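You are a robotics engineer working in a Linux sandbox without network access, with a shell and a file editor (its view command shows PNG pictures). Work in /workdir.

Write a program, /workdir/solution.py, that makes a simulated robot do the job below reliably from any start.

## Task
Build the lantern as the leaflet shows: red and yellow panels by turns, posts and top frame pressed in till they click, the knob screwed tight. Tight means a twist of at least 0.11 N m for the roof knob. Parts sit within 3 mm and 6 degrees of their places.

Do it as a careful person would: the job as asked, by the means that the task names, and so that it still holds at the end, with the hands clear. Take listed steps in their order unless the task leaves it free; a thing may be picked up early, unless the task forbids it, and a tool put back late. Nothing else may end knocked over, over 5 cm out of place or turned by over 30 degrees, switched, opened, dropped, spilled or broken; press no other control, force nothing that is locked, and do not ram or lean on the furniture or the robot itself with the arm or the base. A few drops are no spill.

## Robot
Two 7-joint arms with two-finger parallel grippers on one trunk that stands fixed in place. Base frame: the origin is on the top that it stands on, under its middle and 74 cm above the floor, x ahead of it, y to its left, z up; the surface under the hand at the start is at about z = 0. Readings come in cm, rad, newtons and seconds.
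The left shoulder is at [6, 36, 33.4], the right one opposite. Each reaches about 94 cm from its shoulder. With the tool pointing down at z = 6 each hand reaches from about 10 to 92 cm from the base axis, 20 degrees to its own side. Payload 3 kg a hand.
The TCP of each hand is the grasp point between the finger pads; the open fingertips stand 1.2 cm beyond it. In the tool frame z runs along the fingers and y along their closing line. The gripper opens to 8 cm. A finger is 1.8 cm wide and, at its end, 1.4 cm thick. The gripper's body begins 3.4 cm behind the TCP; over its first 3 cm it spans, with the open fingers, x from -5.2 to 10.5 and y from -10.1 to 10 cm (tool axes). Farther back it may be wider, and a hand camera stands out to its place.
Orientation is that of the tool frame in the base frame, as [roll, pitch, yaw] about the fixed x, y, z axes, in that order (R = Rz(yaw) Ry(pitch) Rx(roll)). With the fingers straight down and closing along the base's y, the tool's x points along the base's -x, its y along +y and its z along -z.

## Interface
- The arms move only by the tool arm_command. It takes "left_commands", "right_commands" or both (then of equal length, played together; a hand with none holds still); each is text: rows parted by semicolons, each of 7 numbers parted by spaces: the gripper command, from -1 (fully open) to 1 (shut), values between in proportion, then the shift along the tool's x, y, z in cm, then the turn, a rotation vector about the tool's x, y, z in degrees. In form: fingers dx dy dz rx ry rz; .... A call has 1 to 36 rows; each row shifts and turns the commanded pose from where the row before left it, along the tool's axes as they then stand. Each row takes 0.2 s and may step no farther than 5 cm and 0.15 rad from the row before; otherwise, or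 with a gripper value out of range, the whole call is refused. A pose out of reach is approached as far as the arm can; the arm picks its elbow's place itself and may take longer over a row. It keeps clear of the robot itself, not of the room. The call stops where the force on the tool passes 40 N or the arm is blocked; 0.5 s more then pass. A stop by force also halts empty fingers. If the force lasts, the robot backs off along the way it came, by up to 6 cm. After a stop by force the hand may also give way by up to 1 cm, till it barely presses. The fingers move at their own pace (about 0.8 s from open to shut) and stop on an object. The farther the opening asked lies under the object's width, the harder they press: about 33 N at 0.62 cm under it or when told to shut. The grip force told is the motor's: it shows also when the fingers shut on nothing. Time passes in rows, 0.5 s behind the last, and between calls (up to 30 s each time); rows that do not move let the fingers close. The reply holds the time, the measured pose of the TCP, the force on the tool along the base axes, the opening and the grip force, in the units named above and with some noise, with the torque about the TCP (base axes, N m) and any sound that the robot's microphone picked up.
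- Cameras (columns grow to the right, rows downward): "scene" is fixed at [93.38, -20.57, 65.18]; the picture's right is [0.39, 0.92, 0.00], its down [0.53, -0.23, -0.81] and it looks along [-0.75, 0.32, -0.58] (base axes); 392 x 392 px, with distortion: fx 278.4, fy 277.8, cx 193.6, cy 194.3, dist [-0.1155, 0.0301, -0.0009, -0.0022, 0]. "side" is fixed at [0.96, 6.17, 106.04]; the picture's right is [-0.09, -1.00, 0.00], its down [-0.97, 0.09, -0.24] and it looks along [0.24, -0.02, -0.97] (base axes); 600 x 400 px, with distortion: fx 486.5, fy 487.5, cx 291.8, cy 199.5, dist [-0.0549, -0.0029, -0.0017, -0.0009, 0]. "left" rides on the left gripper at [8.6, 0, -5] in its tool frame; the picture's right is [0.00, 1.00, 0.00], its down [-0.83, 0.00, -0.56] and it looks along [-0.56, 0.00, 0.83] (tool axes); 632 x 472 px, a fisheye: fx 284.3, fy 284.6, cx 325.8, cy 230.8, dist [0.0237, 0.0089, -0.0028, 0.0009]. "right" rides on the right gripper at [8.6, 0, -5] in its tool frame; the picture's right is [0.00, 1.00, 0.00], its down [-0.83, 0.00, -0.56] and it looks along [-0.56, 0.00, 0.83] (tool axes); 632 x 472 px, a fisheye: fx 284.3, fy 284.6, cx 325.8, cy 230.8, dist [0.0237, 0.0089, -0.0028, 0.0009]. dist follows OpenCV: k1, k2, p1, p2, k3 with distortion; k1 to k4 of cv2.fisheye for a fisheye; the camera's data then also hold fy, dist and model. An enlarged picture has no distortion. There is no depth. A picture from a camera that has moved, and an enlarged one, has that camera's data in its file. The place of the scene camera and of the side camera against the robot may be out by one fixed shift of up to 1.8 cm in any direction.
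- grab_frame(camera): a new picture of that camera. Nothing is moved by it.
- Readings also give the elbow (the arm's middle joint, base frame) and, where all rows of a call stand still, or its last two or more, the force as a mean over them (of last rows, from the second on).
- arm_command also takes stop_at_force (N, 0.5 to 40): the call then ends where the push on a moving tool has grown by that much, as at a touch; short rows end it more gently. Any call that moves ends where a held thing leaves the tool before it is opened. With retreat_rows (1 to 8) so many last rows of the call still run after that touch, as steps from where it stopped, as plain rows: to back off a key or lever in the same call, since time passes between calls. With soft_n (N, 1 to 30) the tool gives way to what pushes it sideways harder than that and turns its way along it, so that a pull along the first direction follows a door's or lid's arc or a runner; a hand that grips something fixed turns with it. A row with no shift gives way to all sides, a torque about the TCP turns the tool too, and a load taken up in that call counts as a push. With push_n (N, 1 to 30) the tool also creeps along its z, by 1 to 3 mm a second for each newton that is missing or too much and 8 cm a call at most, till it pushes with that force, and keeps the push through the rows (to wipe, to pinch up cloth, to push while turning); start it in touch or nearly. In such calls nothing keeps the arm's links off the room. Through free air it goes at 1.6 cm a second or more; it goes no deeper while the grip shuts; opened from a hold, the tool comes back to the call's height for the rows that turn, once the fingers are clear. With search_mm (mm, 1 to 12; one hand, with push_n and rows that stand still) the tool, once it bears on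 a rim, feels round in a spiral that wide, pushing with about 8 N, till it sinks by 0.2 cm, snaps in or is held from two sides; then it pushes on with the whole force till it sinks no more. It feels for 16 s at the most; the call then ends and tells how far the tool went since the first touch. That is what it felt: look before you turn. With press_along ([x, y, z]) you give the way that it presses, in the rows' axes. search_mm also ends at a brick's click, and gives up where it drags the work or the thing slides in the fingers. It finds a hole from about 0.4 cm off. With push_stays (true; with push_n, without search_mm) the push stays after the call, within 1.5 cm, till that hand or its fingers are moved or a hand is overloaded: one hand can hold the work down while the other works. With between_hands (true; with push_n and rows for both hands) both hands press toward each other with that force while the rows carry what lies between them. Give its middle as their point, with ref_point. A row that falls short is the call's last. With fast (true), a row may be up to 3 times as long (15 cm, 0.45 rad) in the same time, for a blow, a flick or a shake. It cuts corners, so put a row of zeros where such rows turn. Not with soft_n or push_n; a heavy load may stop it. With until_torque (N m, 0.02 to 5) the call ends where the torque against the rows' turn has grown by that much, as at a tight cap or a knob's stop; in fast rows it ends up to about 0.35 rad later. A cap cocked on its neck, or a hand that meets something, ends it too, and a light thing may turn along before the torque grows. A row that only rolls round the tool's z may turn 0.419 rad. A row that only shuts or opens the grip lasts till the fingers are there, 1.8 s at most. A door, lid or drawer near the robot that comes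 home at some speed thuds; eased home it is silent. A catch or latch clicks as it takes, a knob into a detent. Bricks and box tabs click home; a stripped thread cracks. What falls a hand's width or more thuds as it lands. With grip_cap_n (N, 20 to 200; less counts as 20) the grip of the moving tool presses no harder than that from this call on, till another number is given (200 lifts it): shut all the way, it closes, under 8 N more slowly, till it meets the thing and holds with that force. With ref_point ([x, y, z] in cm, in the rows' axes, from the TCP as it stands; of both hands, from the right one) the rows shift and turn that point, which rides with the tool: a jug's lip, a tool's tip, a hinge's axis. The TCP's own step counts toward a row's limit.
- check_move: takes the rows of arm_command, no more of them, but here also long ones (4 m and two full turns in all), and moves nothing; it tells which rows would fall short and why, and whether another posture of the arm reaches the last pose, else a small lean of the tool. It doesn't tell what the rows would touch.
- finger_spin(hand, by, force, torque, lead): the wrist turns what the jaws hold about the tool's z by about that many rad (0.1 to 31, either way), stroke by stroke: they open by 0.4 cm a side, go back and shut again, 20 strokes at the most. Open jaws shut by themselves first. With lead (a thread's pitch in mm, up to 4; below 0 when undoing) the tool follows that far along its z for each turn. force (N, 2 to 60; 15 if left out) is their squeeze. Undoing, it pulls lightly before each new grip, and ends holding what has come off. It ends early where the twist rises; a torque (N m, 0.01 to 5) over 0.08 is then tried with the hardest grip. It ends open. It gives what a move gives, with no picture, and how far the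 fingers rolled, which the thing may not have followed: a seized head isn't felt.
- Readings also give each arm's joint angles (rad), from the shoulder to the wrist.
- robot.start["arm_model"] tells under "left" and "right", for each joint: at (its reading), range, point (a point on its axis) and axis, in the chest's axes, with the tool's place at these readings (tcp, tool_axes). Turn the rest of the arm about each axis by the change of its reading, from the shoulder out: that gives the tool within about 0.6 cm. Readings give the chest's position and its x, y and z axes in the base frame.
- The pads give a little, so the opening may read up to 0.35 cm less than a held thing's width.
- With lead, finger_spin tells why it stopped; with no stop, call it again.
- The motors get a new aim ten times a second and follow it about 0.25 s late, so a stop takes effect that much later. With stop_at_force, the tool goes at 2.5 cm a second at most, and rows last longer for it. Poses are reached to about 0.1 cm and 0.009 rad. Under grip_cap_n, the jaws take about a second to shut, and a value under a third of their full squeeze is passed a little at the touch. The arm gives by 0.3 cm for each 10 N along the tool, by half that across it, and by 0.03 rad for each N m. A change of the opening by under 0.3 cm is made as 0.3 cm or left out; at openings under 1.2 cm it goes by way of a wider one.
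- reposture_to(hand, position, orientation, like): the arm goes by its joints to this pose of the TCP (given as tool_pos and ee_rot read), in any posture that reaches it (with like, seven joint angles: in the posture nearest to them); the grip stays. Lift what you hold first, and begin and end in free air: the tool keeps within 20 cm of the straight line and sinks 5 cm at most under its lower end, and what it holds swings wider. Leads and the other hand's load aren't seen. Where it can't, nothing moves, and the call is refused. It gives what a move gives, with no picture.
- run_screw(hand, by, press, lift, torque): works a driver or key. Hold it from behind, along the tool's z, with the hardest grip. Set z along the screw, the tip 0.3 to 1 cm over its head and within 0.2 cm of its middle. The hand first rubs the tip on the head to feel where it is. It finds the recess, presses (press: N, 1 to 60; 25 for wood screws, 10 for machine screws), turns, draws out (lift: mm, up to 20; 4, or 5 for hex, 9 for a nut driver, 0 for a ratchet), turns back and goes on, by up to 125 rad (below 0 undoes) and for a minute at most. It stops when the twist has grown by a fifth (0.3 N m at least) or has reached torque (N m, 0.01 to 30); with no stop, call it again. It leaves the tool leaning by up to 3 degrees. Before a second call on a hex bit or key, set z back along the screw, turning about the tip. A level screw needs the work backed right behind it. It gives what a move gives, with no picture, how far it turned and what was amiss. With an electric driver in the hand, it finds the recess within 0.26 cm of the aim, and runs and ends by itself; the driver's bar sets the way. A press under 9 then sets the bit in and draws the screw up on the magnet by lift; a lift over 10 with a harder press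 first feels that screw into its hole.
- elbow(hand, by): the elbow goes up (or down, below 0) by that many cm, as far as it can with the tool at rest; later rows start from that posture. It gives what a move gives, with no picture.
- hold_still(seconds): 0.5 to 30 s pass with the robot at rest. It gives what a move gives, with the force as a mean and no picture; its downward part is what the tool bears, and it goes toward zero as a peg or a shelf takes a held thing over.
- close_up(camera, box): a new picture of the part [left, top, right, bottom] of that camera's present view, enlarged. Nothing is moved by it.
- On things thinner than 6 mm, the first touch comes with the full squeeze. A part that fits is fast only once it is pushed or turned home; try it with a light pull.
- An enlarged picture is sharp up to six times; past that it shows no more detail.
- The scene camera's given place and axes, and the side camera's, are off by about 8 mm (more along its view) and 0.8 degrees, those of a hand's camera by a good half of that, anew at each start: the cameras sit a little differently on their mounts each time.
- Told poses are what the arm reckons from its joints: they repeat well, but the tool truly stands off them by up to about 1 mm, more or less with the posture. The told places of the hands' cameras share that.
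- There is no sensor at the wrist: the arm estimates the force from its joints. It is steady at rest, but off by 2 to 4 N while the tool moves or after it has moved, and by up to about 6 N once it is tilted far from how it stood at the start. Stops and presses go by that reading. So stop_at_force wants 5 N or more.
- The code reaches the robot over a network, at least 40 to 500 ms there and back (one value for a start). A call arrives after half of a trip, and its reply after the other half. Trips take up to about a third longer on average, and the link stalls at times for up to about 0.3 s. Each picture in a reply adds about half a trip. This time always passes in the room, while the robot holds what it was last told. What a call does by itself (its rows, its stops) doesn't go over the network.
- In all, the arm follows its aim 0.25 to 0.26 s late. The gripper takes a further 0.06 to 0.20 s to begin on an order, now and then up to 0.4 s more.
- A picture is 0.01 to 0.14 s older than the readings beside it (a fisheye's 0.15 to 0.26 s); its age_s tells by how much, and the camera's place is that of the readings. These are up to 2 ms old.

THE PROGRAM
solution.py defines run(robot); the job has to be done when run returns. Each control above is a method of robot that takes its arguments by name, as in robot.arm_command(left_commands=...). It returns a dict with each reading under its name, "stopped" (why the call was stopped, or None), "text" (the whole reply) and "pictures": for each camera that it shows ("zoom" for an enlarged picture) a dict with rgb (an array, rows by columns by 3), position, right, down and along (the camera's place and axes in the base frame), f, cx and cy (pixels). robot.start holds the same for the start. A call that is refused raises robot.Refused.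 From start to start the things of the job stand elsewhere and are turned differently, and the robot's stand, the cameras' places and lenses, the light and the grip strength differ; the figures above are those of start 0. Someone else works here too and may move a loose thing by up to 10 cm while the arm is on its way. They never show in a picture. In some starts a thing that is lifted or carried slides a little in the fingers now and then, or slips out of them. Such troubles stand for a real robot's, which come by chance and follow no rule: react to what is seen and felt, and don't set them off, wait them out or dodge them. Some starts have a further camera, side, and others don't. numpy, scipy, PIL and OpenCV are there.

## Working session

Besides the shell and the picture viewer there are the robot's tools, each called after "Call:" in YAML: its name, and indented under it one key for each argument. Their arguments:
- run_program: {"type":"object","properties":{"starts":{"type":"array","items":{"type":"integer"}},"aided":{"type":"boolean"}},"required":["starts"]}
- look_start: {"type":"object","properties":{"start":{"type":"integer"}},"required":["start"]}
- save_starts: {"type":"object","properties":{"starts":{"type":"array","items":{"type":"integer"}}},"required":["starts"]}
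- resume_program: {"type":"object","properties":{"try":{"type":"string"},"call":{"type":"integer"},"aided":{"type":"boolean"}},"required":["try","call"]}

Start 0 reads:
clock: 0.0
left_tool_pos: [39.99, 51.32, 30.31]
left_ee_rot: [-3.141, 0.0, -3.141]
left_contact_force: [0.0, 0.0, 0.0]
left_wrist_torque: [0.0, 0.0, 0.0]
left_gripper_width: 7.99
left_grasp_force: 0.1
left_joint angles: [-0.476, -0.511, 0.052, 2.656, 0.03, 0.995, -0.447]
left_elbow: [-1.1, 31.8, 65.0]
right_tool_pos: [48.39, 3.38, 33.43]
right_ee_rot: [3.141, 0.0, 3.141]
right_contact_force: [0.0, 0.0, 0.0]
right_wrist_torque: [0.0, 0.0, 0.0]
right_gripper_width: 7.99
right_grasp_force: 0.1
right_joint angles: [0.665, 0.091, 0.087, 1.95, -0.009, 1.101, 0.754]
right_elbow: [14.21, -28.58, 64.09]
chest position: [-0.0, 0.01, 33.41]
chest axes: [[1.0, 0.0, 0.0], [0.0, 1.0, 0.0], [0.0, 0.0, 1.0]]
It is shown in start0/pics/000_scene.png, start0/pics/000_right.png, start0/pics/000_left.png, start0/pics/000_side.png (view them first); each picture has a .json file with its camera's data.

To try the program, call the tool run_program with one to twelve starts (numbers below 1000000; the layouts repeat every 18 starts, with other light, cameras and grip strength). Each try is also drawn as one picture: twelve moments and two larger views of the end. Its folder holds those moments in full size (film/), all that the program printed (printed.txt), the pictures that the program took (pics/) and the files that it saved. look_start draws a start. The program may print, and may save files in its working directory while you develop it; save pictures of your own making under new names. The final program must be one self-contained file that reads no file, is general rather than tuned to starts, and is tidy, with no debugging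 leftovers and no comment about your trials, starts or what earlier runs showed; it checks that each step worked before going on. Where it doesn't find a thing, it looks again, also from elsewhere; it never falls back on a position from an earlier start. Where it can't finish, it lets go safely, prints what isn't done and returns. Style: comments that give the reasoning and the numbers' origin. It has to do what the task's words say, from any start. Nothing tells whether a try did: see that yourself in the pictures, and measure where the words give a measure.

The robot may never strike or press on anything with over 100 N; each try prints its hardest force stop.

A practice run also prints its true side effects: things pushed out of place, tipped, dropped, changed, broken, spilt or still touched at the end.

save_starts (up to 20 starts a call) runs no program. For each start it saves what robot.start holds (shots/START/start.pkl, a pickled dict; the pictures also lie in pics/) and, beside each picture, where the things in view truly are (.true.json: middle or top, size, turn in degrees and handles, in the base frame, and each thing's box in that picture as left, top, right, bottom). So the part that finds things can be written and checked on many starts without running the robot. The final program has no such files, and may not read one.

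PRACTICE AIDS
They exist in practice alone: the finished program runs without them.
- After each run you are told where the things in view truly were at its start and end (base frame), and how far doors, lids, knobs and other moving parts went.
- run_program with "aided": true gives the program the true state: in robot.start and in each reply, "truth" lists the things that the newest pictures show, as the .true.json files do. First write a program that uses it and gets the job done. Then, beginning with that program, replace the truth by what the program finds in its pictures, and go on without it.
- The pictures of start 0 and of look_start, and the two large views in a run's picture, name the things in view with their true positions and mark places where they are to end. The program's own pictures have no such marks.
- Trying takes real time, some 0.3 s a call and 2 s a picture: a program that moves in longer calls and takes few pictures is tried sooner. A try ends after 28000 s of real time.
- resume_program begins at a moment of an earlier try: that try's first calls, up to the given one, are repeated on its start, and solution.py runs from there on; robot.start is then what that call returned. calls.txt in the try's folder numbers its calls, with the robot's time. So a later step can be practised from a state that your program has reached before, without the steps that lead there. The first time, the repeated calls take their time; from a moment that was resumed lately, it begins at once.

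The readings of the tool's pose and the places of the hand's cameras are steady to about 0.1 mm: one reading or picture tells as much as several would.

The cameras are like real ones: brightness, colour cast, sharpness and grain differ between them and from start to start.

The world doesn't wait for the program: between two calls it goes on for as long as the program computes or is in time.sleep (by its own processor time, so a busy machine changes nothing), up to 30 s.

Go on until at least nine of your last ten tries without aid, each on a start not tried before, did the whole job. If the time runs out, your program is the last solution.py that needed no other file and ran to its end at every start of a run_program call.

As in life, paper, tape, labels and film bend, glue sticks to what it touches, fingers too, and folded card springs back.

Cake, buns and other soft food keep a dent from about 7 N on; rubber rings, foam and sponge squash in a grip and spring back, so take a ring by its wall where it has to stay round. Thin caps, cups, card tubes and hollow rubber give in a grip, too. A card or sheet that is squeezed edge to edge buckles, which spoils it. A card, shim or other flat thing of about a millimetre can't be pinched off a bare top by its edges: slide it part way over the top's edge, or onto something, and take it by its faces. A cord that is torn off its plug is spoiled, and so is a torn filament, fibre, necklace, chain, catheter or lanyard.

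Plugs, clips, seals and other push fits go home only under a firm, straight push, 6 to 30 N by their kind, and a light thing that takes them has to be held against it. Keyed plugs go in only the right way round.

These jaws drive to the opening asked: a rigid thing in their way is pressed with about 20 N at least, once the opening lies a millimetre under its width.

```bash
cd /workdir; ls -laR . | head -60; nproc; free -g; python3 -c "import cv2, scipy, numpy; print(cv2.__version__, scipy.__version__, numpy.__version__)"
```

```text
.:
total 16
drwxr-xr-x  4 agent agent 4096 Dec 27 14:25 .
drwxr-xr-x 22 root  root  4096 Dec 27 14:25 ..
drwxr-xr-x  2 agent agent 4096 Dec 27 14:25 pics
drwxr-xr-x  3 agent agent 4096 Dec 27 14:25 start0

./pics:
total 8
drwxr-xr-x 2 agent agent 4096 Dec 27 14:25 .
drwxr-xr-x 4 agent agent 4096 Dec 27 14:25 ..

./start0:
total 12
drwxr-xr-x 3 agent agent 4096 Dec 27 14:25 .
drwxr-xr-x 4 agent agent 4096 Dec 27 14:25 ..
drwxr-xr-x 2 agent agent 4096 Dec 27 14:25 pics

./start0/pics:
total 1544
drwxr-xr-x 2 agent agent   4096 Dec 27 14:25 .
drwxr-xr-x 3 agent agent   4096 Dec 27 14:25 ..
-rw-r--r-- 1 agent agent    267 Jan  1  1970 000_left.json
-rw-r--r-- 1 agent agent 440574 Jan  1  1970 000_left.png
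-rw-r--r-- 1 agent agent    265 Jan  1  1970 000_right.json
-rw-r--r-- 1 agent agent 474425 Jan  1  1970 000_right.png
-rw-r--r-- 1 agent agent    275 Jan  1  1970 000_scene.json
-rw-r--r-- 1 agent agent 267715 Jan  1  1970 000_scene.png
-rw-r--r-- 1 agent agent    276 Jan  1  1970 000_side.json
-rw-r--r-- 1 agent agent 366864 Jan  1  1970 000_side.png
2
               total        used        free      shared  buff/cache   available
Mem:               3           0           3           0           0           3
Swap:              0           0           0
4.12.0 1.16.1 2.3.5
```

View /workdir/start0/pics/000_scene.png

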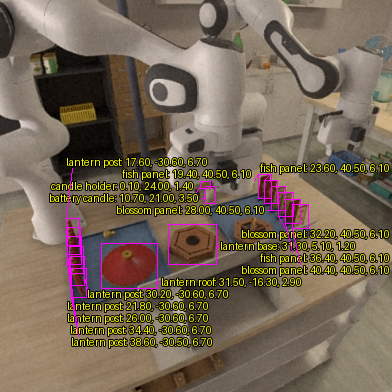

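View /workdir/start0/pics/000_right.png

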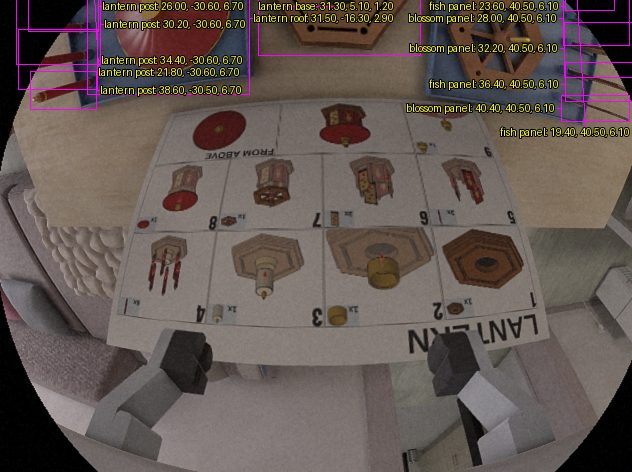

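View /workdir/start0/pics/000_left.png

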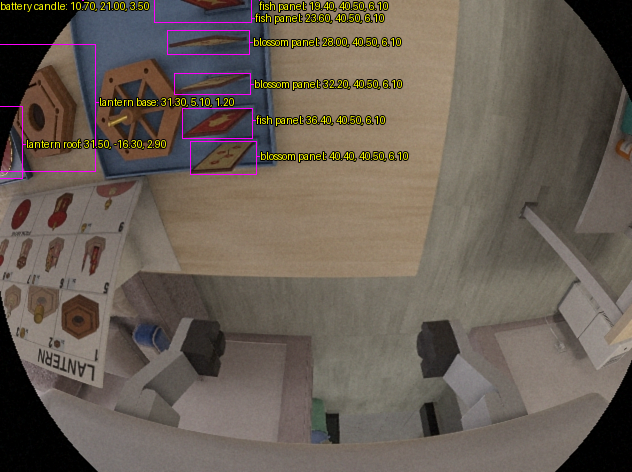

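View /workdir/start0/pics/000_side.png

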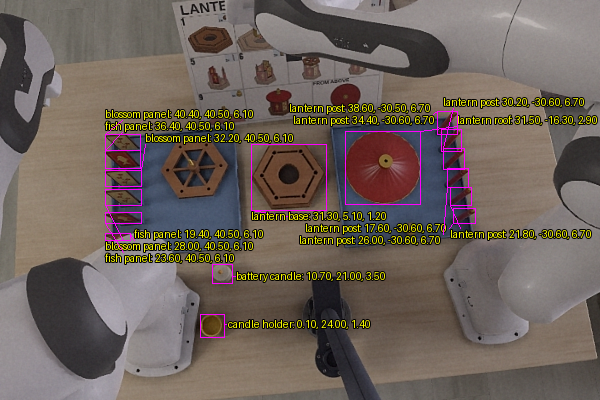

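Call:
save_starts:
  starts: [0,1,2,3,4,5,6,7,8,9,10,11,12,13,14,15,16,17]

```text
shots/0: start.pkl, pics/000_scene.true.json, pics/000_right.true.json, pics/000_left.true.json, pics/000_side.true.json
shots/1: start.pkl, pics/000_scene.true.json, pics/000_right.true.json, pics/000_left.true.json, pics/000_side.true.json
shots/2: start.pkl, pics/000_scene.true.json, pics/000_right.true.json, pics/000_left.true.json, pics/000_side.true.json
shots/3: start.pkl, pics/000_scene.true.json, pics/000_right.true.json, pics/000_left.true.json, pics/000_side.true.json
shots/4: start.pkl, pics/000_scene.true.json, pics/000_right.true.json, pics/000_left.true.json, pics/000_side.true.json
shots/5: start.pkl, pics/000_scene.true.json, pics/000_right.true.json, pics/000_left.true.json, pics/000_side.true.json
shots/6: start.pkl, pics/000_scene.true.json, pics/000_right.true.json, pics/000_left.true.json, pics/000_side.true.json
shots/7: start.pkl, pics/000_scene.true.json, pics/000_right.true.json, pics/000_left.true.json, pics/000_side.true.json
shots/8: start.pkl, pics/000_scene.true.json, pics/000_right.true.json, pics/000_left.true.json, pics/000_side.true.json
shots/9: start.pkl, pics/000_scene.true.json, pics/000_right.true.json, pics/000_left.true.json, pics/000_side.true.json
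shots/10: start.pkl, pics/000_scene.true.json, pics/000_right.true.json, pics/000_left.true.json, pics/000_side.true.json
shots/11: start.pkl, pics/000_scene.true.json, pics/000_right.true.json, pics/000_left.true.json, pics/000_side.true.json
shots/12: start.pkl, pics/000_scene.true.json, pics/000_right.true.json, pics/000_left.true.json, pics/000_side.true.json
shots/13: start.pkl, pics/000_scene.true.json, pics/000_right.true.json, pics/000_left.true.json, pics/000_side.true.json
shots/14: start.pkl, pics/000_scene.true.json, pics/000_right.true.json, pics/000_left.true.json, pics/000_side.true.json
shots/15: start.pkl, pics/000_scene.true.json, pics/000_right.true.json, pics/000_left.true.json, pics/000_side.true.json
shots/16: start.pkl, pics/000_scene.true.json, pics/000_right.true.json, pics/000_left.true.json, pics/000_side.true.json
shots/17: start.pkl, pics/000_scene.true.json, pics/000_right.true.json, pics/000_left.true.json, pics/000_side.true.json
```

```bash
cd /workdir; cat start0/pics/*.json; ls -R shots | head -40
```

```text
{"position": [31.42, 51.39, 35.28], "right": [-0.001, 1.0, 0.0004], "down": [0.8273, 0.0005, 0.5618], "along": [0.5618, 0.0009, -0.8273], "f": 284.3, "cx": 325.8, "cy": 230.8, "fy": 284.6, "dist": [0.0237, 0.0089, -0.0028, 0.0009], "model": "fisheye", "age_s": 0.214}{"position": [39.78, 3.27, 38.6], "right": [-0.001, 1.0, 0.0001], "down": [0.8274, 0.0008, 0.5617], "along": [0.5617, 0.0005, -0.8274], "f": 284.3, "cx": 325.8, "cy": 230.8, "fy": 284.6, "dist": [0.0237, 0.0089, -0.0028, 0.0009], "model": "fisheye", "age_s": 0.205}{"position": [93.38, -20.57, 65.18], "right": [0.3912, 0.9203, 0.0], "down": [0.5344, -0.2272, -0.8141], "along": [-0.7492, 0.3185, -0.5807], "f": 278.4, "cx": 193.6, "cy": 194.3, "fy": 277.8, "dist": [-0.1155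, 0.0301, -0.0009, -0.0022, 0], "model": "radial", "age_s": 0.044}{"position": [0.96, 6.17, 106.04], "right": [-0.0928, -0.9957, 0.0], "down": [-0.9667, 0.0901, -0.2394], "along": [0.2384, -0.0222, -0.9709], "f": 486.5, "cx": 291.8, "cy": 199.5, "fy": 487.5, "dist": [-0.0549, -0.0029, -0.0017, -0.0009, 0], "model": "radial", "age_s": 0.036}shots:
0
1
10
11
12
13
14
15
16
17
2
3
4
5
6
7
8
9

shots/0:
pics
start.pkl

shots/0/pics:
000_left.json
000_left.png
000_left.true.json
000_right.json
000_right.png
000_right.true.json
000_scene.json
000_scene.png
000_scene.true.json
000_side.json
000_side.png
000_side.true.json

shots/1:
pics
```

```bash
cd /workdir; cat shots/0/pics/000_side.true.json; echo; python3 -c "
import pickle
s=pickle.load(open('shots/0/start.pkl','rb'))
for k,v in s.items():
    if k=='pictures':
        for c,p in v.items(): print(c,{a:(b if a!='rgb' else b.shape) for a,b in p.items()})
    else: print(k,repr(v))
"
```

```text
{"time_s": 0.0, "things": [{"name": "lantern base", "centre": [31.3, 5.1, 1.2], "size": [17.0, 14.7, 2.4], "yaw": -92.0, "tilt": 0, "foot_top_z": [0.0, 2.4], "box": [251, 144, 326, 210]}, {"name": "candle holder", "centre": [0.1, 24.0, 1.4], "size": [4.5, 4.5, 2.8], "yaw": 71.0, "tilt": 0, "foot_top_z": [0.0, 2.8], "box": [200, 314, 224, 337]}, {"name": "battery candle", "centre": [10.7, 21.0, 3.5], "size": [3.6, 3.6, 7.0], "yaw": 17.0, "tilt": 0, "foot_top_z": [0.0, 7.0], "box": [212, 264, 232, 283]}, {"name": "fish panel", "centre": [19.4, 40.5, 6.1], "size": [4.4, 0.3, 11.0], "yaw": -90.0, "tilt": 1, "foot_top_z": [0.6, 11.6], "box": [105, 233, 130, 240]}, {"name": "blossom panel", "centre": [28.0, 40.5, 6.1], "size": [4.4, 0.3, 11.0], "yaw": -90.0, "tilt": 1, "foot_top_z": [0.6, 11.6], "box": [105, 189, 141, 205]}, {"name": "fish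 panel", "centre": [23.6, 40.5, 6.1], "size": [4.4, 0.3, 11.0], "yaw": -90.0, "tilt": 1, "foot_top_z": [0.6, 11.6], "box": [105, 212, 141, 223]}, {"name": "blossom panel", "centre": [32.2, 40.5, 6.1], "size": [4.4, 0.3, 11.0], "yaw": -90.0, "tilt": 1, "foot_top_z": [0.6, 11.6], "box": [105, 170, 141, 186]}, {"name": "fish panel", "centre": [36.4, 40.5, 6.1], "size": [4.4, 0.3, 11.0], "yaw": -90.0, "tilt": 1, "foot_top_z": [0.6, 11.6], "box": [105, 150, 140, 168]}, {"name": "blossom panel", "centre": [40.4, 40.5, 6.1], "size": [4.4, 0.3, 11.0], "yaw": -90.0, "tilt": 1, "foot_top_z": [0.6, 11.6], "box": [105, 134, 140, 150]}, {"name": "lantern roof", "centre": [31.5, -16.3, 2.9], "size": [17.0, 17.0, 4.6], "yaw": -90.0, "tilt": 0, "foot_top_z": [0.6, 5.2], "box": [345, 131, 420, 204]}, {"name": "lantern post", "centre": [17.6, -30.6, 6.7], "size": [1.2, 1.2, 12.1], "yaw": -90.0, "tilt": 0, "foot_top_z": [0.6, 12.7], "box": [453, 208, 475, 223]}, {"name": "lantern post", "centre": [21.8, -30.6, 6.7], "size": [1.2, 1.2, 12.1], "yaw": -90.0, "tilt": 0, "foot_top_z": [0.6, 12.7], "box": [450, 187, 471, 205]}, {"name": "lantern post", "centre": [26.0, -30.6, 6.7], "size": [1.2, 1.2, 12.1], "yaw": -90.0, "tilt": 0, "foot_top_z": [0.6, 12.7], "box": [447, 168, 468, 187]}, {"name": "lantern post", "centre": [30.2, -30.6, 6.7], "size": [1.2, 1.2, 12.1], "yaw": -90.0, "tilt": 0, "foot_top_z": [0.6, 12.7], "box": [443, 148, 464, 169]}, {"name": "lantern post", "centre": [34.4, -30.6, 6.7], "size": [1.2, 1.2, 12.1], "yaw": -90.0, "tilt": 0, "foot_top_z": [0.6, 12.7], "box": [441, 129, 461, 151]}, {"name": "lantern post", "centre": [38.6, -30.5, 6.7], "size": [1.2, 1.2, 12.1], "yaw": -90.0, "tilt": 0, "foot_top_z": [0.6, 12.7], "box": [437, 111, 457, 134]}]}
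stopped None
text 'clock: 0.0\nleft_tool_pos: [39.99, 51.32, 30.31]\nleft_ee_rot: [-3.141, 0.0, -3.141]\nleft_contact_force: [0.0, 0.0, 0.0]\nleft_wrist_torque: [0.0, 0.0, 0.0]\nleft_gripper_width: 7.99\nleft_grasp_force: 0.1\nleft_joint angles: [-0.476, -0.511, 0.052, 2.656, 0.03, 0.995, -0.447]\nleft_elbow: [-1.1, 31.8, 65.0]\nright_tool_pos: [48.39, 3.38, 33.43]\nright_ee_rot: [3.141, 0.0, 3.141]\nright_contact_force: [0.0, 0.0, 0.0]\nright_wrist_torque: [0.0, 0.0, 0.0]\nright_gripper_width: 7.99\nright_grasp_force: 0.1\nright_joint angles: [0.665, 0.091, 0.087, 1.95, -0.009, 1.101, 0.754]\nright_elbow: [14.21, -28.58, 64.09]\nchest position: [-0.0, 0.01, 33.41]\nchest axes: [[1.0, 0.0, 0.0], [0.0, 1.0, 0.0], [0.0, 0.0, 1.0]]'
clock 0.0
left_tool_pos [39.99, 51.32, 30.31]
left_ee_rot [-3.141, 0.0, -3.141]
left_contact_force [0.0, 0.0, 0.0]
left_wrist_torque [0.0, 0.0, 0.0]
left_gripper_width 7.99
left_grasp_force 0.1
left_joint angles [-0.476, -0.511, 0.052, 2.656, 0.03, 0.995, -0.447]
left_elbow [-1.1, 31.8, 65.0]
right_tool_pos [48.39, 3.38, 33.43]
right_ee_rot [3.141, 0.0, 3.141]
right_contact_force [0.0, 0.0, 0.0]
right_wrist_torque [0.0, 0.0, 0.0]
right_gripper_width 7.99
right_grasp_force 0.1
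right_joint angles [0.665, 0.091, 0.087, 1.95, -0.009, 1.101, 0.754]
right_elbow [14.21, -28.58, 64.09]
chest position [-0.0, 0.01, 33.41]
chest axes [[1.0, 0.0, 0.0], [0.0, 1.0, 0.0], [0.0, 0.0, 1.0]]
scene {'position': array([ 93.38, -20.57,  65.18]), 'right': array([0.3912, 0.9203, 0.    ]), 'down': array([ 0.5344, -0.2272, -0.8141]), 'along': array([-0.7492,  0.3185, -0.5807]), 'f': 278.4, 'cx': 193.6, 'cy': 194.3, 'fy': 277.8, 'dist': array([-0.1155,  0.0301, -0.0009, -0.0022,  0.    ]), 'model': 'radial', 'age_s': 0.044, 'rgb': (392, 392, 3)}
right {'position': array([39.78,  3.27, 38.6 ]), 'right': array([-1.e-03,  1.e+00,  1.e-04]), 'down': array([8.274e-01, 8.000e-04, 5.617e-01]), 'along': array([ 5.617e-01,  5.000e-04, -8.274e-01]), 'f': 284.3, 'cx': 325.8, 'cy': 230.8, 'fy': 284.6, 'dist': array([ 0.0237,  0.0089, -0.0028,  0.0009]), 'model': 'fisheye', 'age_s': 0.205, 'rgb': (472, 632, 3)}
left {'position': array([31.42, 51.39, 35.28]), 'right': array([-1.e-03,  1.e+00,  4.e-04]), 'down': array([8.273e-01, 5.000e-04, 5.618e-01]), 'along': array([ 0.5618,  0.0009, -0.8273]), 'f': 284.3, 'cx': 325.8, 'cy': 230.8, 'fy': 284.6, 'dist': array([ 0.0237,  0.0089, -0.0028,  0.0009]), 'model': 'fisheye', 'age_s': 0.214, 'rgb': (472, 632, 3)}
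side {'position': array([  0.96,   6.17, 106.04]), 'right': array([-0.0928, -0.9957,  0.    ]), 'down': array([-0.9667,  0.0901, -0.2394]), 'along': array([ 0.2384, -0.0222, -0.9709]), 'f': 486.5, 'cx': 291.8, 'cy': 199.5, 'fy': 487.5, 'dist': array([-0.0549, -0.0029, -0.0017, -0.0009,  0.    ]), 'model': 'radial', 'age_s': 0.036, 'rgb': (400, 600, 3)}
arm_model {'left': {'at': [-0.47717, -0.51051, 0.05184, 2.65691, 0.03002, 0.99431, -0.44768], 'range': [[-2.86234, 2.86234], [-1.72788, 1.72788], [-2.86234, 2.86234], [0.10472, 3.03687], [-2.86234, 2.86234], [-0.57596, 3.12414], [-3.64774, 2.07694]], 'point': [[6.0, 36.0, 0.0], [6.0, 36.0, 0.0], [-7.72, 28.91, 27.57], [-1.14, 31.83, 31.6], [32.04, 47.51, 17.6], [32.04, 47.51, 17.6], [39.98, 51.33, 6.91]], 'axis': [[0.0, 0.0, -1.0], [-0.4593, 0.8883, 0.0], [0.4341, 0.2244, -0.8725], [-0.4185, 0.9079, 0.0253], [-0.7558, -0.3636, 0.5446], [-0.4334, 0.9012, 0.0002], [-0.0005, -0.0004, 1.0]], 'slides': [False, False, False, False, False, False, False], 'tcp': [39.98, 51.34, -3.09], 'tool_axes': [[-1.0, -0.0006, -0.0005], [-0.0006, 1.0, 0.0004], [0.0005, 0.0004, -1.0]]}, 'right': {'at': [0.6648, 0.09041, 0.08639, 1.94988, -0.0089, 1.10165, 0.75433], 'range': [[-2.86234, 2.86234], [-1.72788, 1.72788], [-2.86234, 2.86234], [0.10472, 3.03687], [-2.86234, 2.86234], [-0.57596, 3.12414], [-3.64774, 2.07694]], 'point': [[6.0, -36.0, 0.0], [6.0, -36.0, 0.0], [8.25, -34.24, 31.47], [14.25, -28.63, 30.73], [41.97, -2.66, 20.73], [41.97, -2.66, 20.73], [48.38, 3.37, 10.03]], 'axis': [[0.0, 0.0, 1.0], [-0.6169, 0.7871, 0.0], [0.0711, 0.0557, 0.9959], [-0.6822, 0.7311, 0.0078], [0.6497, 0.6111, -0.4521], [-0.6852, 0.7284, -0.0001], [0.0001, 0.0, -1.0]], 'slides': [False, False, False, False, False, False, False], 'tcp': [48.38, 3.37, 0.03],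 'tool_axes': [[-1.0, -0.0006, -0.0001], [-0.0006, 1.0, 0.0], [0.0001, 0.0, -1.0]]}}
```

```bash
cd /workdir; python3 -c "
import json,glob,pickle,os
for i in range(18):
    s=pickle.load(open(f'shots/{i}/start.pkl','rb'))
    print('==',i,list(s['pictures']),s['left_tool_pos'],s['right_tool_pos'],s['chest position'])
    T={}
    for f in glob.glob(f'shots/{i}/pics/*.true.json'):
        d=json.load(open(f))
        d=d if isinstance(d,list) else d.get('things',d)
        for t in d:
            T[json.dumps({k:v for k,v in t.items() if k not in('box',)})]=1
    if i<2:
        for k in sorted(T): print('   ',k)
"
```

```text
== 0 ['scene', 'right', 'left', 'side'] [39.99, 51.32, 30.31] [48.39, 3.38, 33.43] [-0.0, 0.01, 33.41]
    {"name": "battery candle", "centre": [10.7, 21.0, 3.5], "size": [3.6, 3.6, 7.0], "yaw": 17.0, "tilt": 0, "foot_top_z": [0.0, 7.0]}
    {"name": "blossom panel", "centre": [28.0, 40.5, 6.1], "size": [4.4, 0.3, 11.0], "yaw": -90.0, "tilt": 1, "foot_top_z": [0.6, 11.6]}
    {"name": "blossom panel", "centre": [32.2, 40.5, 6.1], "size": [4.4, 0.3, 11.0], "yaw": -90.0, "tilt": 1, "foot_top_z": [0.6, 11.6]}
    {"name": "blossom panel", "centre": [40.4, 40.5, 6.1], "size": [4.4, 0.3, 11.0], "yaw": -90.0, "tilt": 1, "foot_top_z": [0.6, 11.6]}
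    {"name": "candle holder", "centre": [0.1, 24.0, 1.4], "size": [4.5, 4.5, 2.8], "yaw": 71.0, "tilt": 0, "foot_top_z": [0.0, 2.8]}
    {"name": "fish panel", "centre": [19.4, 40.5, 6.1], "size": [4.4, 0.3, 11.0], "yaw": -90.0, "tilt": 1, "foot_top_z": [0.6, 11.6]}
    {"name": "fish panel", "centre": [23.6, 40.5, 6.1], "size": [4.4, 0.3, 11.0], "yaw": -90.0, "tilt": 1, "foot_top_z": [0.6, 11.6]}
    {"name": "fish panel", "centre": [36.4, 40.5, 6.1], "size": [4.4, 0.3, 11.0], "yaw": -90.0, "tilt": 1, "foot_top_z": [0.6, 11.6]}
    {"name": "lantern base", "centre": [31.3, 5.1, 1.2], "size": [17.0, 14.7, 2.4], "yaw": -92.0, "tilt": 0, "foot_top_z": [0.0, 2.4]}
    {"name": "lantern post", "centre": [17.6, -30.6, 6.7], "size": [1.2, 1.2, 12.1], "yaw": -90.0, "tilt": 0, "foot_top_z": [0.6, 12.7]}
    {"name": "lantern post", "centre": [21.8, -30.6, 6.7], "size": [1.2, 1.2, 12.1], "yaw": -90.0, "tilt": 0, "foot_top_z": [0.6, 12.7]}
    {"name": "lantern post", "centre": [26.0, -30.6, 6.7], "size": [1.2, 1.2, 12.1], "yaw": -90.0, "tilt": 0, "foot_top_z": [0.6, 12.7]}
    {"name": "lantern post", "centre": [30.2, -30.6, 6.7], "size": [1.2, 1.2, 12.1], "yaw": -90.0, "tilt": 0, "foot_top_z": [0.6, 12.7]}
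    {"name": "lantern post", "centre": [34.4, -30.6, 6.7], "size": [1.2, 1.2, 12.1], "yaw": -90.0, "tilt": 0, "foot_top_z": [0.6, 12.7]}
    {"name": "lantern post", "centre": [38.6, -30.5, 6.7], "size": [1.2, 1.2, 12.1], "yaw": -90.0, "tilt": 0, "foot_top_z": [0.6, 12.7]}
    {"name": "lantern roof", "centre": [31.5, -16.3, 2.9], "size": [17.0, 17.0, 4.6], "yaw": -90.0, "tilt": 0, "foot_top_z": [0.6, 5.2]}
== 1 ['scene', 'right', 'left', 'side'] [43.14, 31.1, 33.66] [57.27, -12.6, 33.18] [-0.01, 0.0, 33.42]
    {"name": "battery candle", "centre": [17.7, 4.0, 3.5], "size": [3.6, 3.6, 7.0], "yaw": 140.0, "tilt": 0, "foot_top_z": [0.0, 7.0]}
    {"name": "blossom panel", "centre": [36.9, 37.6, 6.1], "size": [4.4, 0.3, 11.0], "yaw": -90.0, "tilt": 1, "foot_top_z": [0.6, 11.6]}
    {"name": "blossom panel", "centre": [41.1, 37.7, 6.1], "size": [4.4, 0.3, 11.0], "yaw": -90.0, "tilt": 1, "foot_top_z": [0.6, 11.6]}
    {"name": "blossom panel", "centre": [49.3, 37.7, 6.1], "size": [4.4, 0.3, 11.0], "yaw": -90.0, "tilt": 1, "foot_top_z": [0.6, 11.6]}
    {"name": "candle holder", "centre": [26.5, 2.2, 1.4], "size": [4.5, 4.5, 2.8], "yaw": -157.0, "tilt": 0, "foot_top_z": [0.0, 2.8]}
    {"name": "fish panel", "centre": [28.3, 37.6, 6.1], "size": [4.4, 0.3, 11.0], "yaw": -90.0, "tilt": 1, "foot_top_z": [0.6, 11.6]}
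    {"name": "fish panel", "centre": [32.5, 37.6, 6.1], "size": [4.4, 0.3, 11.0], "yaw": -90.0, "tilt": 1, "foot_top_z": [0.6, 11.6]}
    {"name": "fish panel", "centre": [45.3, 37.7, 6.1], "size": [4.4, 0.3, 11.0], "yaw": -90.0, "tilt": 1, "foot_top_z": [0.6, 11.6]}
    {"name": "lantern base", "centre": [41.2, 0.1, 1.2], "size": [17.0, 14.7, 2.4], "yaw": -82.0, "tilt": 0, "foot_top_z": [0.0, 2.4]}
    {"name": "lantern post", "centre": [27.5, -36.5, 6.7], "size": [1.2, 1.2, 12.1], "yaw": -90.0, "tilt": 0, "foot_top_z": [0.6, 12.7]}
    {"name": "lantern post", "centre": [31.7, -36.5, 6.7], "size": [1.2, 1.2, 12.1], "yaw": -90.0, "tilt": 0, "foot_top_z": [0.6, 12.7]}
    {"name": "lantern post", "centre": [35.9, -36.5, 6.7], "size": [1.2, 1.2, 12.1], "yaw": -90.0, "tilt": 0, "foot_top_z": [0.6, 12.7]}
    {"name": "lantern post", "centre": [40.1, -36.5, 6.7], "size": [1.2, 1.2, 12.1], "yaw": -90.0, "tilt": 0, "foot_top_z": [0.6, 12.7]}
    {"name": "lantern post", "centre": [44.3, -36.5, 6.7], "size": [1.2, 1.2, 12.1], "yaw": -90.0, "tilt": 0, "foot_top_z": [0.6, 12.7]}
    {"name": "lantern post", "centre": [48.5, -36.5, 6.7], "size": [1.2, 1.2, 12.1], "yaw": -90.0, "tilt": 0, "foot_top_z": [0.6, 12.7]}
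    {"name": "lantern roof", "centre": [34.3, -23.0, 2.9], "size": [17.0, 17.0, 4.6], "yaw": -118.0, "tilt": 0, "foot_top_z": [0.6, 5.2]}
== 2 ['scene', 'right', 'left', 'side'] [47.42, 38.22, 32.46] [66.53, -5.3, 29.9] [-0.01, -0.01, 33.41]
== 3 ['scene', 'right', 'left', 'side'] [54.09, 39.91, 26.84] [54.98, -10.67, 27.93] [0.0, -0.0, 33.4]
== 4 ['scene', 'right', 'left', 'side'] [53.31, 17.12, 28.14] [61.83, -26.76, 28.98] [-0.0, -0.0, 33.41]
== 5 ['scene', 'right', 'left', 'side'] [54.27, 19.06, 27.94] [50.24, -26.12, 31.14] [-0.0, 0.01, 33.39]
== 6 ['scene', 'right', 'left', 'side'] [47.26, 30.02, 29.64] [68.27, -6.71, 27.9] [-0.01, 0.01, 33.42]
== 7 ['scene', 'right', 'left', 'side'] [49.06, 29.67, 33.45] [55.19, -19.2, 31.82] [0.01, -0.0, 33.39]
== 8 ['scene', 'right', 'left', 'side'] [46.95, 50.0, 35.19] [53.24, 4.11, 33.98] [-0.01, 0.01, 33.4]
== 9 ['scene', 'right', 'left', 'side'] [43.88, 46.86, 34.38] [48.44, 1.5, 29.86] [-0.01, -0.0, 33.41]
== 10 ['scene', 'right', 'left', 'side'] [43.14, 49.3, 35.19] [63.21, 1.61, 27.43] [0.0, -0.01, 33.39]
== 11 ['scene', 'right', 'left', 'side'] [49.78, 42.47, 31.52] [62.34, -6.03, 28.29] [-0.0, 0.0, 33.41]
== 12 ['scene', 'right', 'left', 'side'] [51.3, 43.38, 27.08] [47.77, -8.41, 26.44] [-0.0, 0.02, 33.4]
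== 13 ['scene', 'right', 'left', 'side'] [63.26, 29.04, 24.75] [61.23, -17.22, 33.95] [0.0, -0.0, 33.4]
== 14 ['scene', 'right', 'left', 'side'] [47.2, 24.07, 28.63] [62.95, -22.73, 29.41] [0.0, 0.0, 33.38]
== 15 ['scene', 'right', 'left', 'side'] [48.77, 27.52, 25.77] [53.06, -18.29, 32.79] [0.0, -0.01, 33.4]
== 16 ['scene', 'right', 'left', 'side'] [50.9, 37.1, 30.65] [59.57, -8.59, 25.61] [0.02, -0.0, 33.4]
== 17 ['scene', 'right', 'left', 'side'] [53.38, 29.72, 29.24] [64.23, -23.01, 24.46] [0.01, 0.01, 33.4]
```

```bash
cd /workdir; mkdir -p dev view; cat > dev/truth.py <<'E'
import json,glob
def truth(i):
    T={}
    for f in glob.glob(f'/workdir/shots/{i}/pics/*.true.json'):
        for t in json.load(open(f))['things']:
            T[(t['name'],tuple(t['centre']))]=t
    return [T[k] for k in sorted(T)]
E
python3 -c "
import sys; sys.path.insert(0,'dev')
from truth import *
for i in range(18):
    T=truth(i)
    print('==',i)
    for t in T:
        if 'post' in t['name'] or 'panel' in t['name']: continue
        print('   ',t['name'],t['centre'],t['yaw'],t['size'], {k:v for k,v in t.items() if k not in ('name','centre','yaw','size','box','tilt','foot_top_z')})
    print('   posts',[tuple(t['centre'][:2])+(t['yaw'],) for t in T if 'post' in t['name']])
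    print('   panels',sorted([tuple(t['centre'][:2])+(t['name'][0],t['yaw']) for t in T if 'panel' in t['name']]))
"
python3 -c "
from PIL import Image
W=Image.new('RGB',(1800,1200))
for k in range(18):
    if k%9==0: W=Image.new('RGB',(1800,1200))
    im=Image.open(f'/workdir/shots/{k}/pics/000_side.png'); print(k,im.size, Image.open(f'/workdir/shots/{k}/pics/000_scene.png').size,Image.open(f'/workdir/shots/{k}/pics/000_left.png').size)
    W.paste(im,((k%3)*600,((k%9)//3)*400))
    if k%9==8: W.save(f'/workdir/view/sides{k//9}.png')
"
```

```text
== 0
    battery candle [10.7, 21.0, 3.5] 17.0 [3.6, 3.6, 7.0] {}
    candle holder [0.1, 24.0, 1.4] 71.0 [4.5, 4.5, 2.8] {}
    lantern base [31.3, 5.1, 1.2] -92.0 [17.0, 14.7, 2.4] {}
    lantern roof [31.5, -16.3, 2.9] -90.0 [17.0, 17.0, 4.6] {}
   posts [(17.6, -30.6, -90.0), (21.8, -30.6, -90.0), (26.0, -30.6, -90.0), (30.2, -30.6, -90.0), (34.4, -30.6, -90.0), (38.6, -30.5, -90.0)]
   panels [(19.4, 40.5, 'f', -90.0), (23.6, 40.5, 'f', -90.0), (28.0, 40.5, 'b', -90.0), (32.2, 40.5, 'b', -90.0), (36.4, 40.5, 'f', -90.0), (40.4, 40.5, 'b', -90.0)]
== 1
    battery candle [17.7, 4.0, 3.5] 140.0 [3.6, 3.6, 7.0] {}
    candle holder [26.5, 2.2, 1.4] -157.0 [4.5, 4.5, 2.8] {}
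    lantern base [41.2, 0.1, 1.2] -82.0 [17.0, 14.7, 2.4] {}
    lantern roof [34.3, -23.0, 2.9] -118.0 [17.0, 17.0, 4.6] {}
   posts [(27.5, -36.5, -90.0), (31.7, -36.5, -90.0), (35.9, -36.5, -90.0), (40.1, -36.5, -90.0), (44.3, -36.5, -90.0), (48.5, -36.5, -90.0)]
   panels [(28.3, 37.6, 'f', -90.0), (32.5, 37.6, 'f', -90.0), (36.9, 37.6, 'b', -90.0), (41.1, 37.7, 'b', -90.0), (45.3, 37.7, 'f', -90.0), (49.3, 37.7, 'b', -90.0)]
== 2
    battery candle [19.2, 1.2, 3.5] 47.0 [3.6, 3.6, 7.0] {}
    candle holder [14.5, 10.1, 1.4] -153.0 [4.5, 4.5, 2.8] {}
    lantern base [36.3, 0.5, 1.2] -87.0 [17.0, 14.7, 2.4] {}
    lantern roof [35.2, -21.5, 2.9] -92.0 [17.0, 17.0, 4.6] {}
   posts [(20.6, -35.2, -92.0), (24.8, -35.4, -92.0), (29.0, -35.6, -92.0), (33.2, -35.7, -92.0), (37.4, -35.9, -92.0), (41.6, -36.1, -92.0)]
   panels [(24.4, 35.5, 'f', -90.0), (28.6, 35.5, 'f', -90.0), (33.1, 35.5, 'b', -90.0), (37.3, 35.5, 'b', -90.0), (41.5, 35.5, 'f', -90.0), (45.4, 35.5, 'b', -90.0)]
== 3
    battery candle [46.9, 44.3, 3.5] 135.0 [3.6, 3.6, 7.0] {}
    candle holder [9.5, -3.6, 1.4] -133.0 [4.5, 4.5, 2.8] {}
    lantern base [33.5, -0.4, 1.2] -92.0 [17.0, 14.7, 2.4] {}
    lantern roof [36.5, -22.2, 2.9] -90.0 [17.0, 17.0, 4.6] {}
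   posts [(22.5, -36.5, -90.0), (26.7, -36.5, -90.0), (30.9, -36.5, -90.0), (35.1, -36.5, -90.0), (39.3, -36.5, -90.0), (43.5, -36.5, -90.0)]
   panels [(23.0, 35.3, 'f', -91.0), (27.2, 35.2, 'f', -91.0), (31.7, 35.2, 'b', -91.0), (35.9, 35.1, 'b', -91.0), (40.1, 35.1, 'f', -91.0), (44.0, 35.0, 'b', -91.0)]
== 4
    battery candle [12.1, 11.4, 3.5] -128.0 [3.6, 3.6, 7.0] {}
    candle holder [25.1, -6.9, 1.4] 20.0 [4.5, 4.5, 2.8] {}
    lantern base [39.3, -10.6, 1.2] -90.0 [17.0, 14.7, 2.4] {}
    lantern roof [41.5, -32.2, 2.9] -90.0 [17.0, 17.0, 4.6] {}
   posts [(27.5, -46.5, -90.0), (31.7, -46.5, -90.0), (35.9, -46.5, -90.0), (40.1, -46.5, -90.0), (44.3, -46.5, -90.0), (48.5, -46.5, -90.0)]
   panels [(29.4, 25.5, 'f', -90.0), (33.6, 25.5, 'f', -90.0), (38.0, 25.5, 'b', -90.0), (42.2, 25.5, 'b', -90.0), (46.4, 25.5, 'f', -90.0), (50.4, 25.5, 'b', -90.0)]
== 5
    battery candle [18.2, 15.1, 3.5] 35.0 [3.6, 3.6, 7.0] {}
    candle holder [23.2, -9.7, 1.4] -132.0 [4.5, 4.5, 2.8] {}
    lantern base [38.5, -10.5, 1.2] -92.0 [17.0, 14.7, 2.4] {}
    lantern roof [41.2, -31.8, 2.9] -90.0 [17.0, 17.0, 4.6] {}
   posts [(27.2, -46.1, -90.0), (31.4, -46.1, -90.0), (35.6, -46.1, -90.0), (39.8, -46.1, -90.0), (44.0, -46.1, -90.0), (48.2, -46.1, -90.0)]
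   panels [(28.3, 27.2, 'f', -90.0), (32.5, 27.2, 'f', -90.0), (36.9, 27.2, 'b', -90.0), (41.1, 27.1, 'b', -90.0), (45.3, 27.1, 'f', -90.0), (49.3, 27.1, 'b', -90.0)]
== 6
    battery candle [13.2, 25.3, 3.5] -119.0 [3.6, 3.6, 7.0] {}
    candle holder [60.6, 40.7, 1.4] -104.0 [4.5, 4.5, 2.8] {}
    lantern base [35.8, 0.6, 1.2] -85.0 [17.0, 14.7, 2.4] {}
    lantern roof [36.1, -21.6, 2.9] -89.0 [17.0, 17.0, 4.6] {}
   posts [(22.4, -36.2, -89.0), (26.6, -36.1, -89.0), (30.8, -36.0, -89.0), (35.0, -36.0, -89.0), (39.2, -35.9, -89.0), (43.4, -35.8, -89.0)]
   panels [(24.4, 35.5, 'f', -90.0), (28.6, 35.5, 'f', -90.0), (33.1, 35.5, 'b', -90.0), (37.3, 35.5, 'b', -90.0), (41.5, 35.5, 'f', -90.0), (45.4, 35.5, 'b', -90.0)]
== 7
    battery candle [16.8, -5.2, 3.5] -140.0 [3.6, 3.6, 7.0] {}
    candle holder [23.5, 42.8, 1.4] 28.0 [4.5, 4.5, 2.8] {}
    lantern base [33.1, -4.9, 1.2] -88.0 [17.0, 14.7, 2.4] {}
    lantern roof [36.5, -27.2, 2.9] -90.0 [17.0, 17.0, 4.6] {}
   posts [(22.5, -41.5, -90.0), (26.7, -41.5, -90.0), (30.9, -41.5, -90.0), (35.1, -41.5, -90.0), (39.3, -41.5, -90.0), (43.5, -41.5, -90.0)]
   panels [(24.4, 30.5, 'f', -90.0), (28.6, 30.5, 'f', -90.0), (33.1, 30.5, 'b', -90.0), (37.3, 30.5, 'b', -90.0), (41.5, 30.5, 'f', -90.0), (45.4, 30.5, 'b', -90.0)]
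== 8
    battery candle [26.6, 27.6, 4.1] 7.0 [3.6, 3.6, 7.0] {}
    candle holder [10.4, 22.1, 1.4] -77.0 [4.5, 4.5, 2.8] {}
    lantern base [33.8, 6.5, 1.2] -90.0 [17.0, 14.7, 2.4] {}
    lantern roof [36.5, -17.2, 2.9] -90.0 [17.0, 17.0, 4.6] {}
   posts [(22.5, -31.5, -90.0), (26.7, -31.5, -90.0), (30.9, -31.5, -90.0), (35.1, -31.5, -90.0), (39.3, -31.5, -90.0), (43.5, -31.5, -90.0)]
   panels [(23.4, 40.5, 'f', -90.0), (27.6, 40.6, 'f', -90.0), (32.1, 40.6, 'b', -90.0), (36.3, 40.6, 'b', -90.0), (40.5, 40.7, 'f', -90.0), (44.4, 40.7, 'b', -90.0)]
== 9
    battery candle [12.9, -0.9, 3.5] -32.0 [3.6, 3.6, 7.0] {}
    candle holder [9.4, 20.1, 1.4] -74.0 [4.5, 4.5, 2.8] {}
    lantern base [27.5, 5.7, 1.2] -88.0 [17.0, 14.7, 2.4] {}
    lantern roof [31.5, -17.2, 2.9] -90.0 [17.0, 17.0, 4.6] {}
   posts [(17.5, -31.5, -90.0), (21.7, -31.5, -90.0), (25.9, -31.5, -90.0), (30.1, -31.5, -90.0), (34.3, -31.5, -90.0), (38.5, -31.5, -90.0)]
   panels [(19.4, 40.5, 'f', -90.0), (23.6, 40.5, 'f', -90.0), (28.0, 40.5, 'b', -90.0), (32.2, 40.5, 'b', -90.0), (36.4, 40.5, 'f', -90.0), (40.4, 40.5, 'b', -90.0)]
== 10
    battery candle [57.4, 30.0, 3.5] 157.0 [3.6, 3.6, 7.0] {}
    candle holder [32.1, 52.2, 1.4] -133.0 [4.5, 4.5, 2.8] {}
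    lantern base [30.5, 4.4, 1.2] -86.0 [17.0, 14.7, 2.4] {}
    lantern roof [31.5, -17.2, 2.9] -90.0 [17.0, 17.0, 4.6] {}
   posts [(17.5, -31.5, -90.0), (21.7, -31.5, -90.0), (25.9, -31.5, -90.0), (30.1, -31.5, -90.0), (34.3, -31.5, -90.0), (38.5, -31.5, -90.0)]
   panels [(19.4, 40.5, 'f', -90.0), (23.6, 40.5, 'f', -90.0), (28.1, 40.5, 'b', -90.0), (32.3, 40.5, 'b', -90.0), (36.5, 40.5, 'f', -90.0), (40.4, 40.5, 'b', -90.0)]
== 11
    battery candle [18.7, 40.3, 3.5] 101.0 [3.6, 3.6, 7.0] {}
    candle holder [20.2, 13.4, 1.4] 142.0 [4.5, 4.5, 2.8] {}
    lantern base [36.5, 5.5, 1.2] -87.0 [17.0, 14.7, 2.4] {}
    lantern roof [40.9, -15.8, 2.9] 6.0 [17.0, 17.0, 4.6] {}
   posts [(27.5, -31.5, -90.0), (31.7, -31.5, -90.0), (35.9, -31.5, -90.0), (40.1, -31.5, -90.0), (44.3, -31.5, -90.0), (48.5, -31.5, -90.0)]
   panels [(29.4, 40.5, 'f', -90.0), (33.6, 40.5, 'f', -90.0), (38.0, 40.5, 'b', -90.0), (42.2, 40.5, 'b', -90.0), (46.4, 40.5, 'f', -90.0), (50.4, 40.5, 'b', -90.0)]
== 12
    battery candle [20.5, 5.9, 3.5] -101.0 [3.6, 3.6, 7.0] {}
    candle holder [5.0, 8.2, 1.4] -172.0 [4.5, 4.5, 2.8] {}
    lantern base [32.5, -0.9, 1.2] -87.0 [17.0, 14.7, 2.4] {}
    lantern roof [36.5, -22.2, 2.9] -90.0 [17.0, 17.0, 4.6] {}
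   posts [(22.5, -36.5, -90.0), (26.7, -36.5, -90.0), (30.9, -36.5, -90.0), (35.1, -36.5, -90.0), (39.3, -36.5, -90.0), (43.5, -36.5, -90.0)]
   panels [(23.8, 37.8, 'f', -95.0), (28.0, 37.4, 'f', -95.0), (32.4, 37.0, 'b', -95.0), (36.6, 36.6, 'b', -95.0), (40.8, 36.3, 'f', -95.0), (44.7, 35.9, 'b', -95.0)]
== 13
    battery candle [20.0, -1.0, 3.5] -52.0 [3.6, 3.6, 7.0] {}
    candle holder [18.2, 17.8, 1.4] -63.0 [4.5, 4.5, 2.8] {}
    lantern base [39.4, -6.1, 1.2] -89.0 [17.0, 14.7, 2.4] {}
    lantern roof [41.5, -27.2, 2.9] -90.0 [17.0, 17.0, 4.6] {}
   posts [(27.5, -41.5, -90.0), (31.7, -41.5, -90.0), (35.9, -41.5, -90.0), (40.1, -41.5, -90.0), (44.3, -41.5, -90.0), (48.5, -41.5, -90.0)]
   panels [(29.4, 30.5, 'f', -90.0), (33.6, 30.5, 'f', -90.0), (38.0, 30.5, 'b', -90.0), (42.2, 30.5, 'b', -90.0), (46.4, 30.5, 'f', -90.0), (50.4, 30.5, 'b', -90.0)]
== 14
    battery candle [12.1, 8.0, 3.5] 154.0 [3.6, 3.6, 7.0] {}
    candle holder [57.1, 15.3, 1.4] 140.0 [4.5, 4.5, 2.8] {}
    lantern base [35.4, -10.0, 1.2] -98.0 [17.0, 14.7, 2.4] {}
    lantern roof [29.4, -32.8, 2.9] -165.0 [17.0, 17.0, 4.6] {}
   posts [(22.5, -46.5, -90.0), (26.7, -46.5, -90.0), (30.9, -46.5, -90.0), (35.1, -46.5, -90.0), (39.3, -46.5, -90.0), (43.5, -46.5, -90.0)]
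   panels [(24.4, 25.5, 'f', -90.0), (28.6, 25.5, 'f', -90.0), (33.0, 25.5, 'b', -90.0), (37.2, 25.5, 'b', -90.0), (41.4, 25.5, 'f', -90.0), (45.4, 25.5, 'b', -90.0)]
== 15
    battery candle [14.5, -0.6, 3.5] 73.0 [3.6, 3.6, 7.0] {}
    candle holder [30.0, 17.2, 2.0] 47.0 [4.5, 4.5, 2.8] {}
    lantern base [36.5, -4.8, 1.2] -98.0 [17.0, 14.7, 2.4] {}
    lantern roof [31.4, -28.8, 3.4] -166.0 [17.0, 17.0, 4.6] {}
   posts [(27.5, -41.5, -90.0), (31.7, -41.5, -90.0), (35.9, -41.5, -90.0), (40.1, -41.5, -90.0), (44.3, -41.5, -90.0), (48.5, -41.5, -90.0)]
   panels [(29.4, 30.5, 'f', -90.0), (33.6, 30.5, 'f', -90.0), (38.0, 30.5, 'b', -90.0), (42.2, 30.5, 'b', -90.0), (46.4, 30.5, 'f', -90.0), (50.4, 30.5, 'b', -90.0)]
== 16
    battery candle [14.7, 24.1, 3.5] 100.0 [3.6, 3.6, 7.0] {}
    candle holder [25.4, -2.7, 1.4] -48.0 [4.5, 4.5, 2.8] {}
    lantern base [39.0, 0.0, 1.2] -90.0 [17.0, 14.7, 2.4] {}
    lantern roof [42.0, -21.1, 2.9] -91.0 [17.0, 17.0, 4.6] {}
   posts [(27.8, -35.2, -91.0), (32.0, -35.2, -91.0), (36.2, -35.3, -91.0), (40.4, -35.4, -91.0), (44.6, -35.5, -91.0), (48.8, -35.5, -91.0)]
   panels [(26.7, 35.2, 'f', -88.0), (30.9, 35.3, 'f', -88.0), (35.3, 35.5, 'b', -88.0), (39.5, 35.6, 'b', -88.0), (43.7, 35.7, 'f', -88.0), (47.7, 35.8, 'b', -88.0)]
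== 17
    battery candle [0.2, 11.6, 3.5] -55.0 [3.6, 3.6, 7.0] {}
    candle holder [42.5, 37.6, 1.4] -62.0 [4.5, 4.5, 2.8] {}
    lantern base [27.8, -5.6, 1.2] -84.0 [17.0, 14.7, 2.4] {}
    lantern roof [31.1, -26.2, 2.9] 95.0 [17.0, 17.0, 4.6] {}
   posts [(17.5, -41.5, -90.0), (21.7, -41.5, -90.0), (25.9, -41.5, -90.0), (30.1, -41.5, -90.0), (34.3, -41.5, -90.0), (38.5, -41.5, -90.0)]
   panels [(19.4, 30.4, 'f', -89.0), (23.6, 30.4, 'f', -89.0), (27.5, 30.4, 'b', -89.0), (31.7, 30.5, 'b', -89.0), (35.9, 30.5, 'f', -89.0), (40.4, 30.6, 'b', -89.0)]
0 (600, 400) (392, 392) (632, 472)
1 (600, 400) (392, 392) (632, 472)
2 (600, 400) (392, 392) (632, 472)
3 (600, 400) (392, 392) (632, 472)
4 (600, 400) (392, 392) (632, 472)
5 (600, 400) (392, 392) (632, 472)
6 (600, 400) (392, 392) (632, 472)
7 (600, 400) (392, 392) (632, 472)
8 (600, 400) (392, 392) (632, 472)
9 (600, 400) (392, 392) (632, 472)
10 (600, 400) (392, 392) (632, 472)
11 (600, 400) (392, 392) (632, 472)
12 (600, 400) (392, 392) (632, 472)
13 (600, 400) (392, 392) (632, 472)
14 (600, 400) (392, 392) (632, 472)
15 (600, 400) (392, 392) (632, 472)
16 (600, 400) (392, 392) (632, 472)
17 (600, 400) (392, 392) (632, 472)
```

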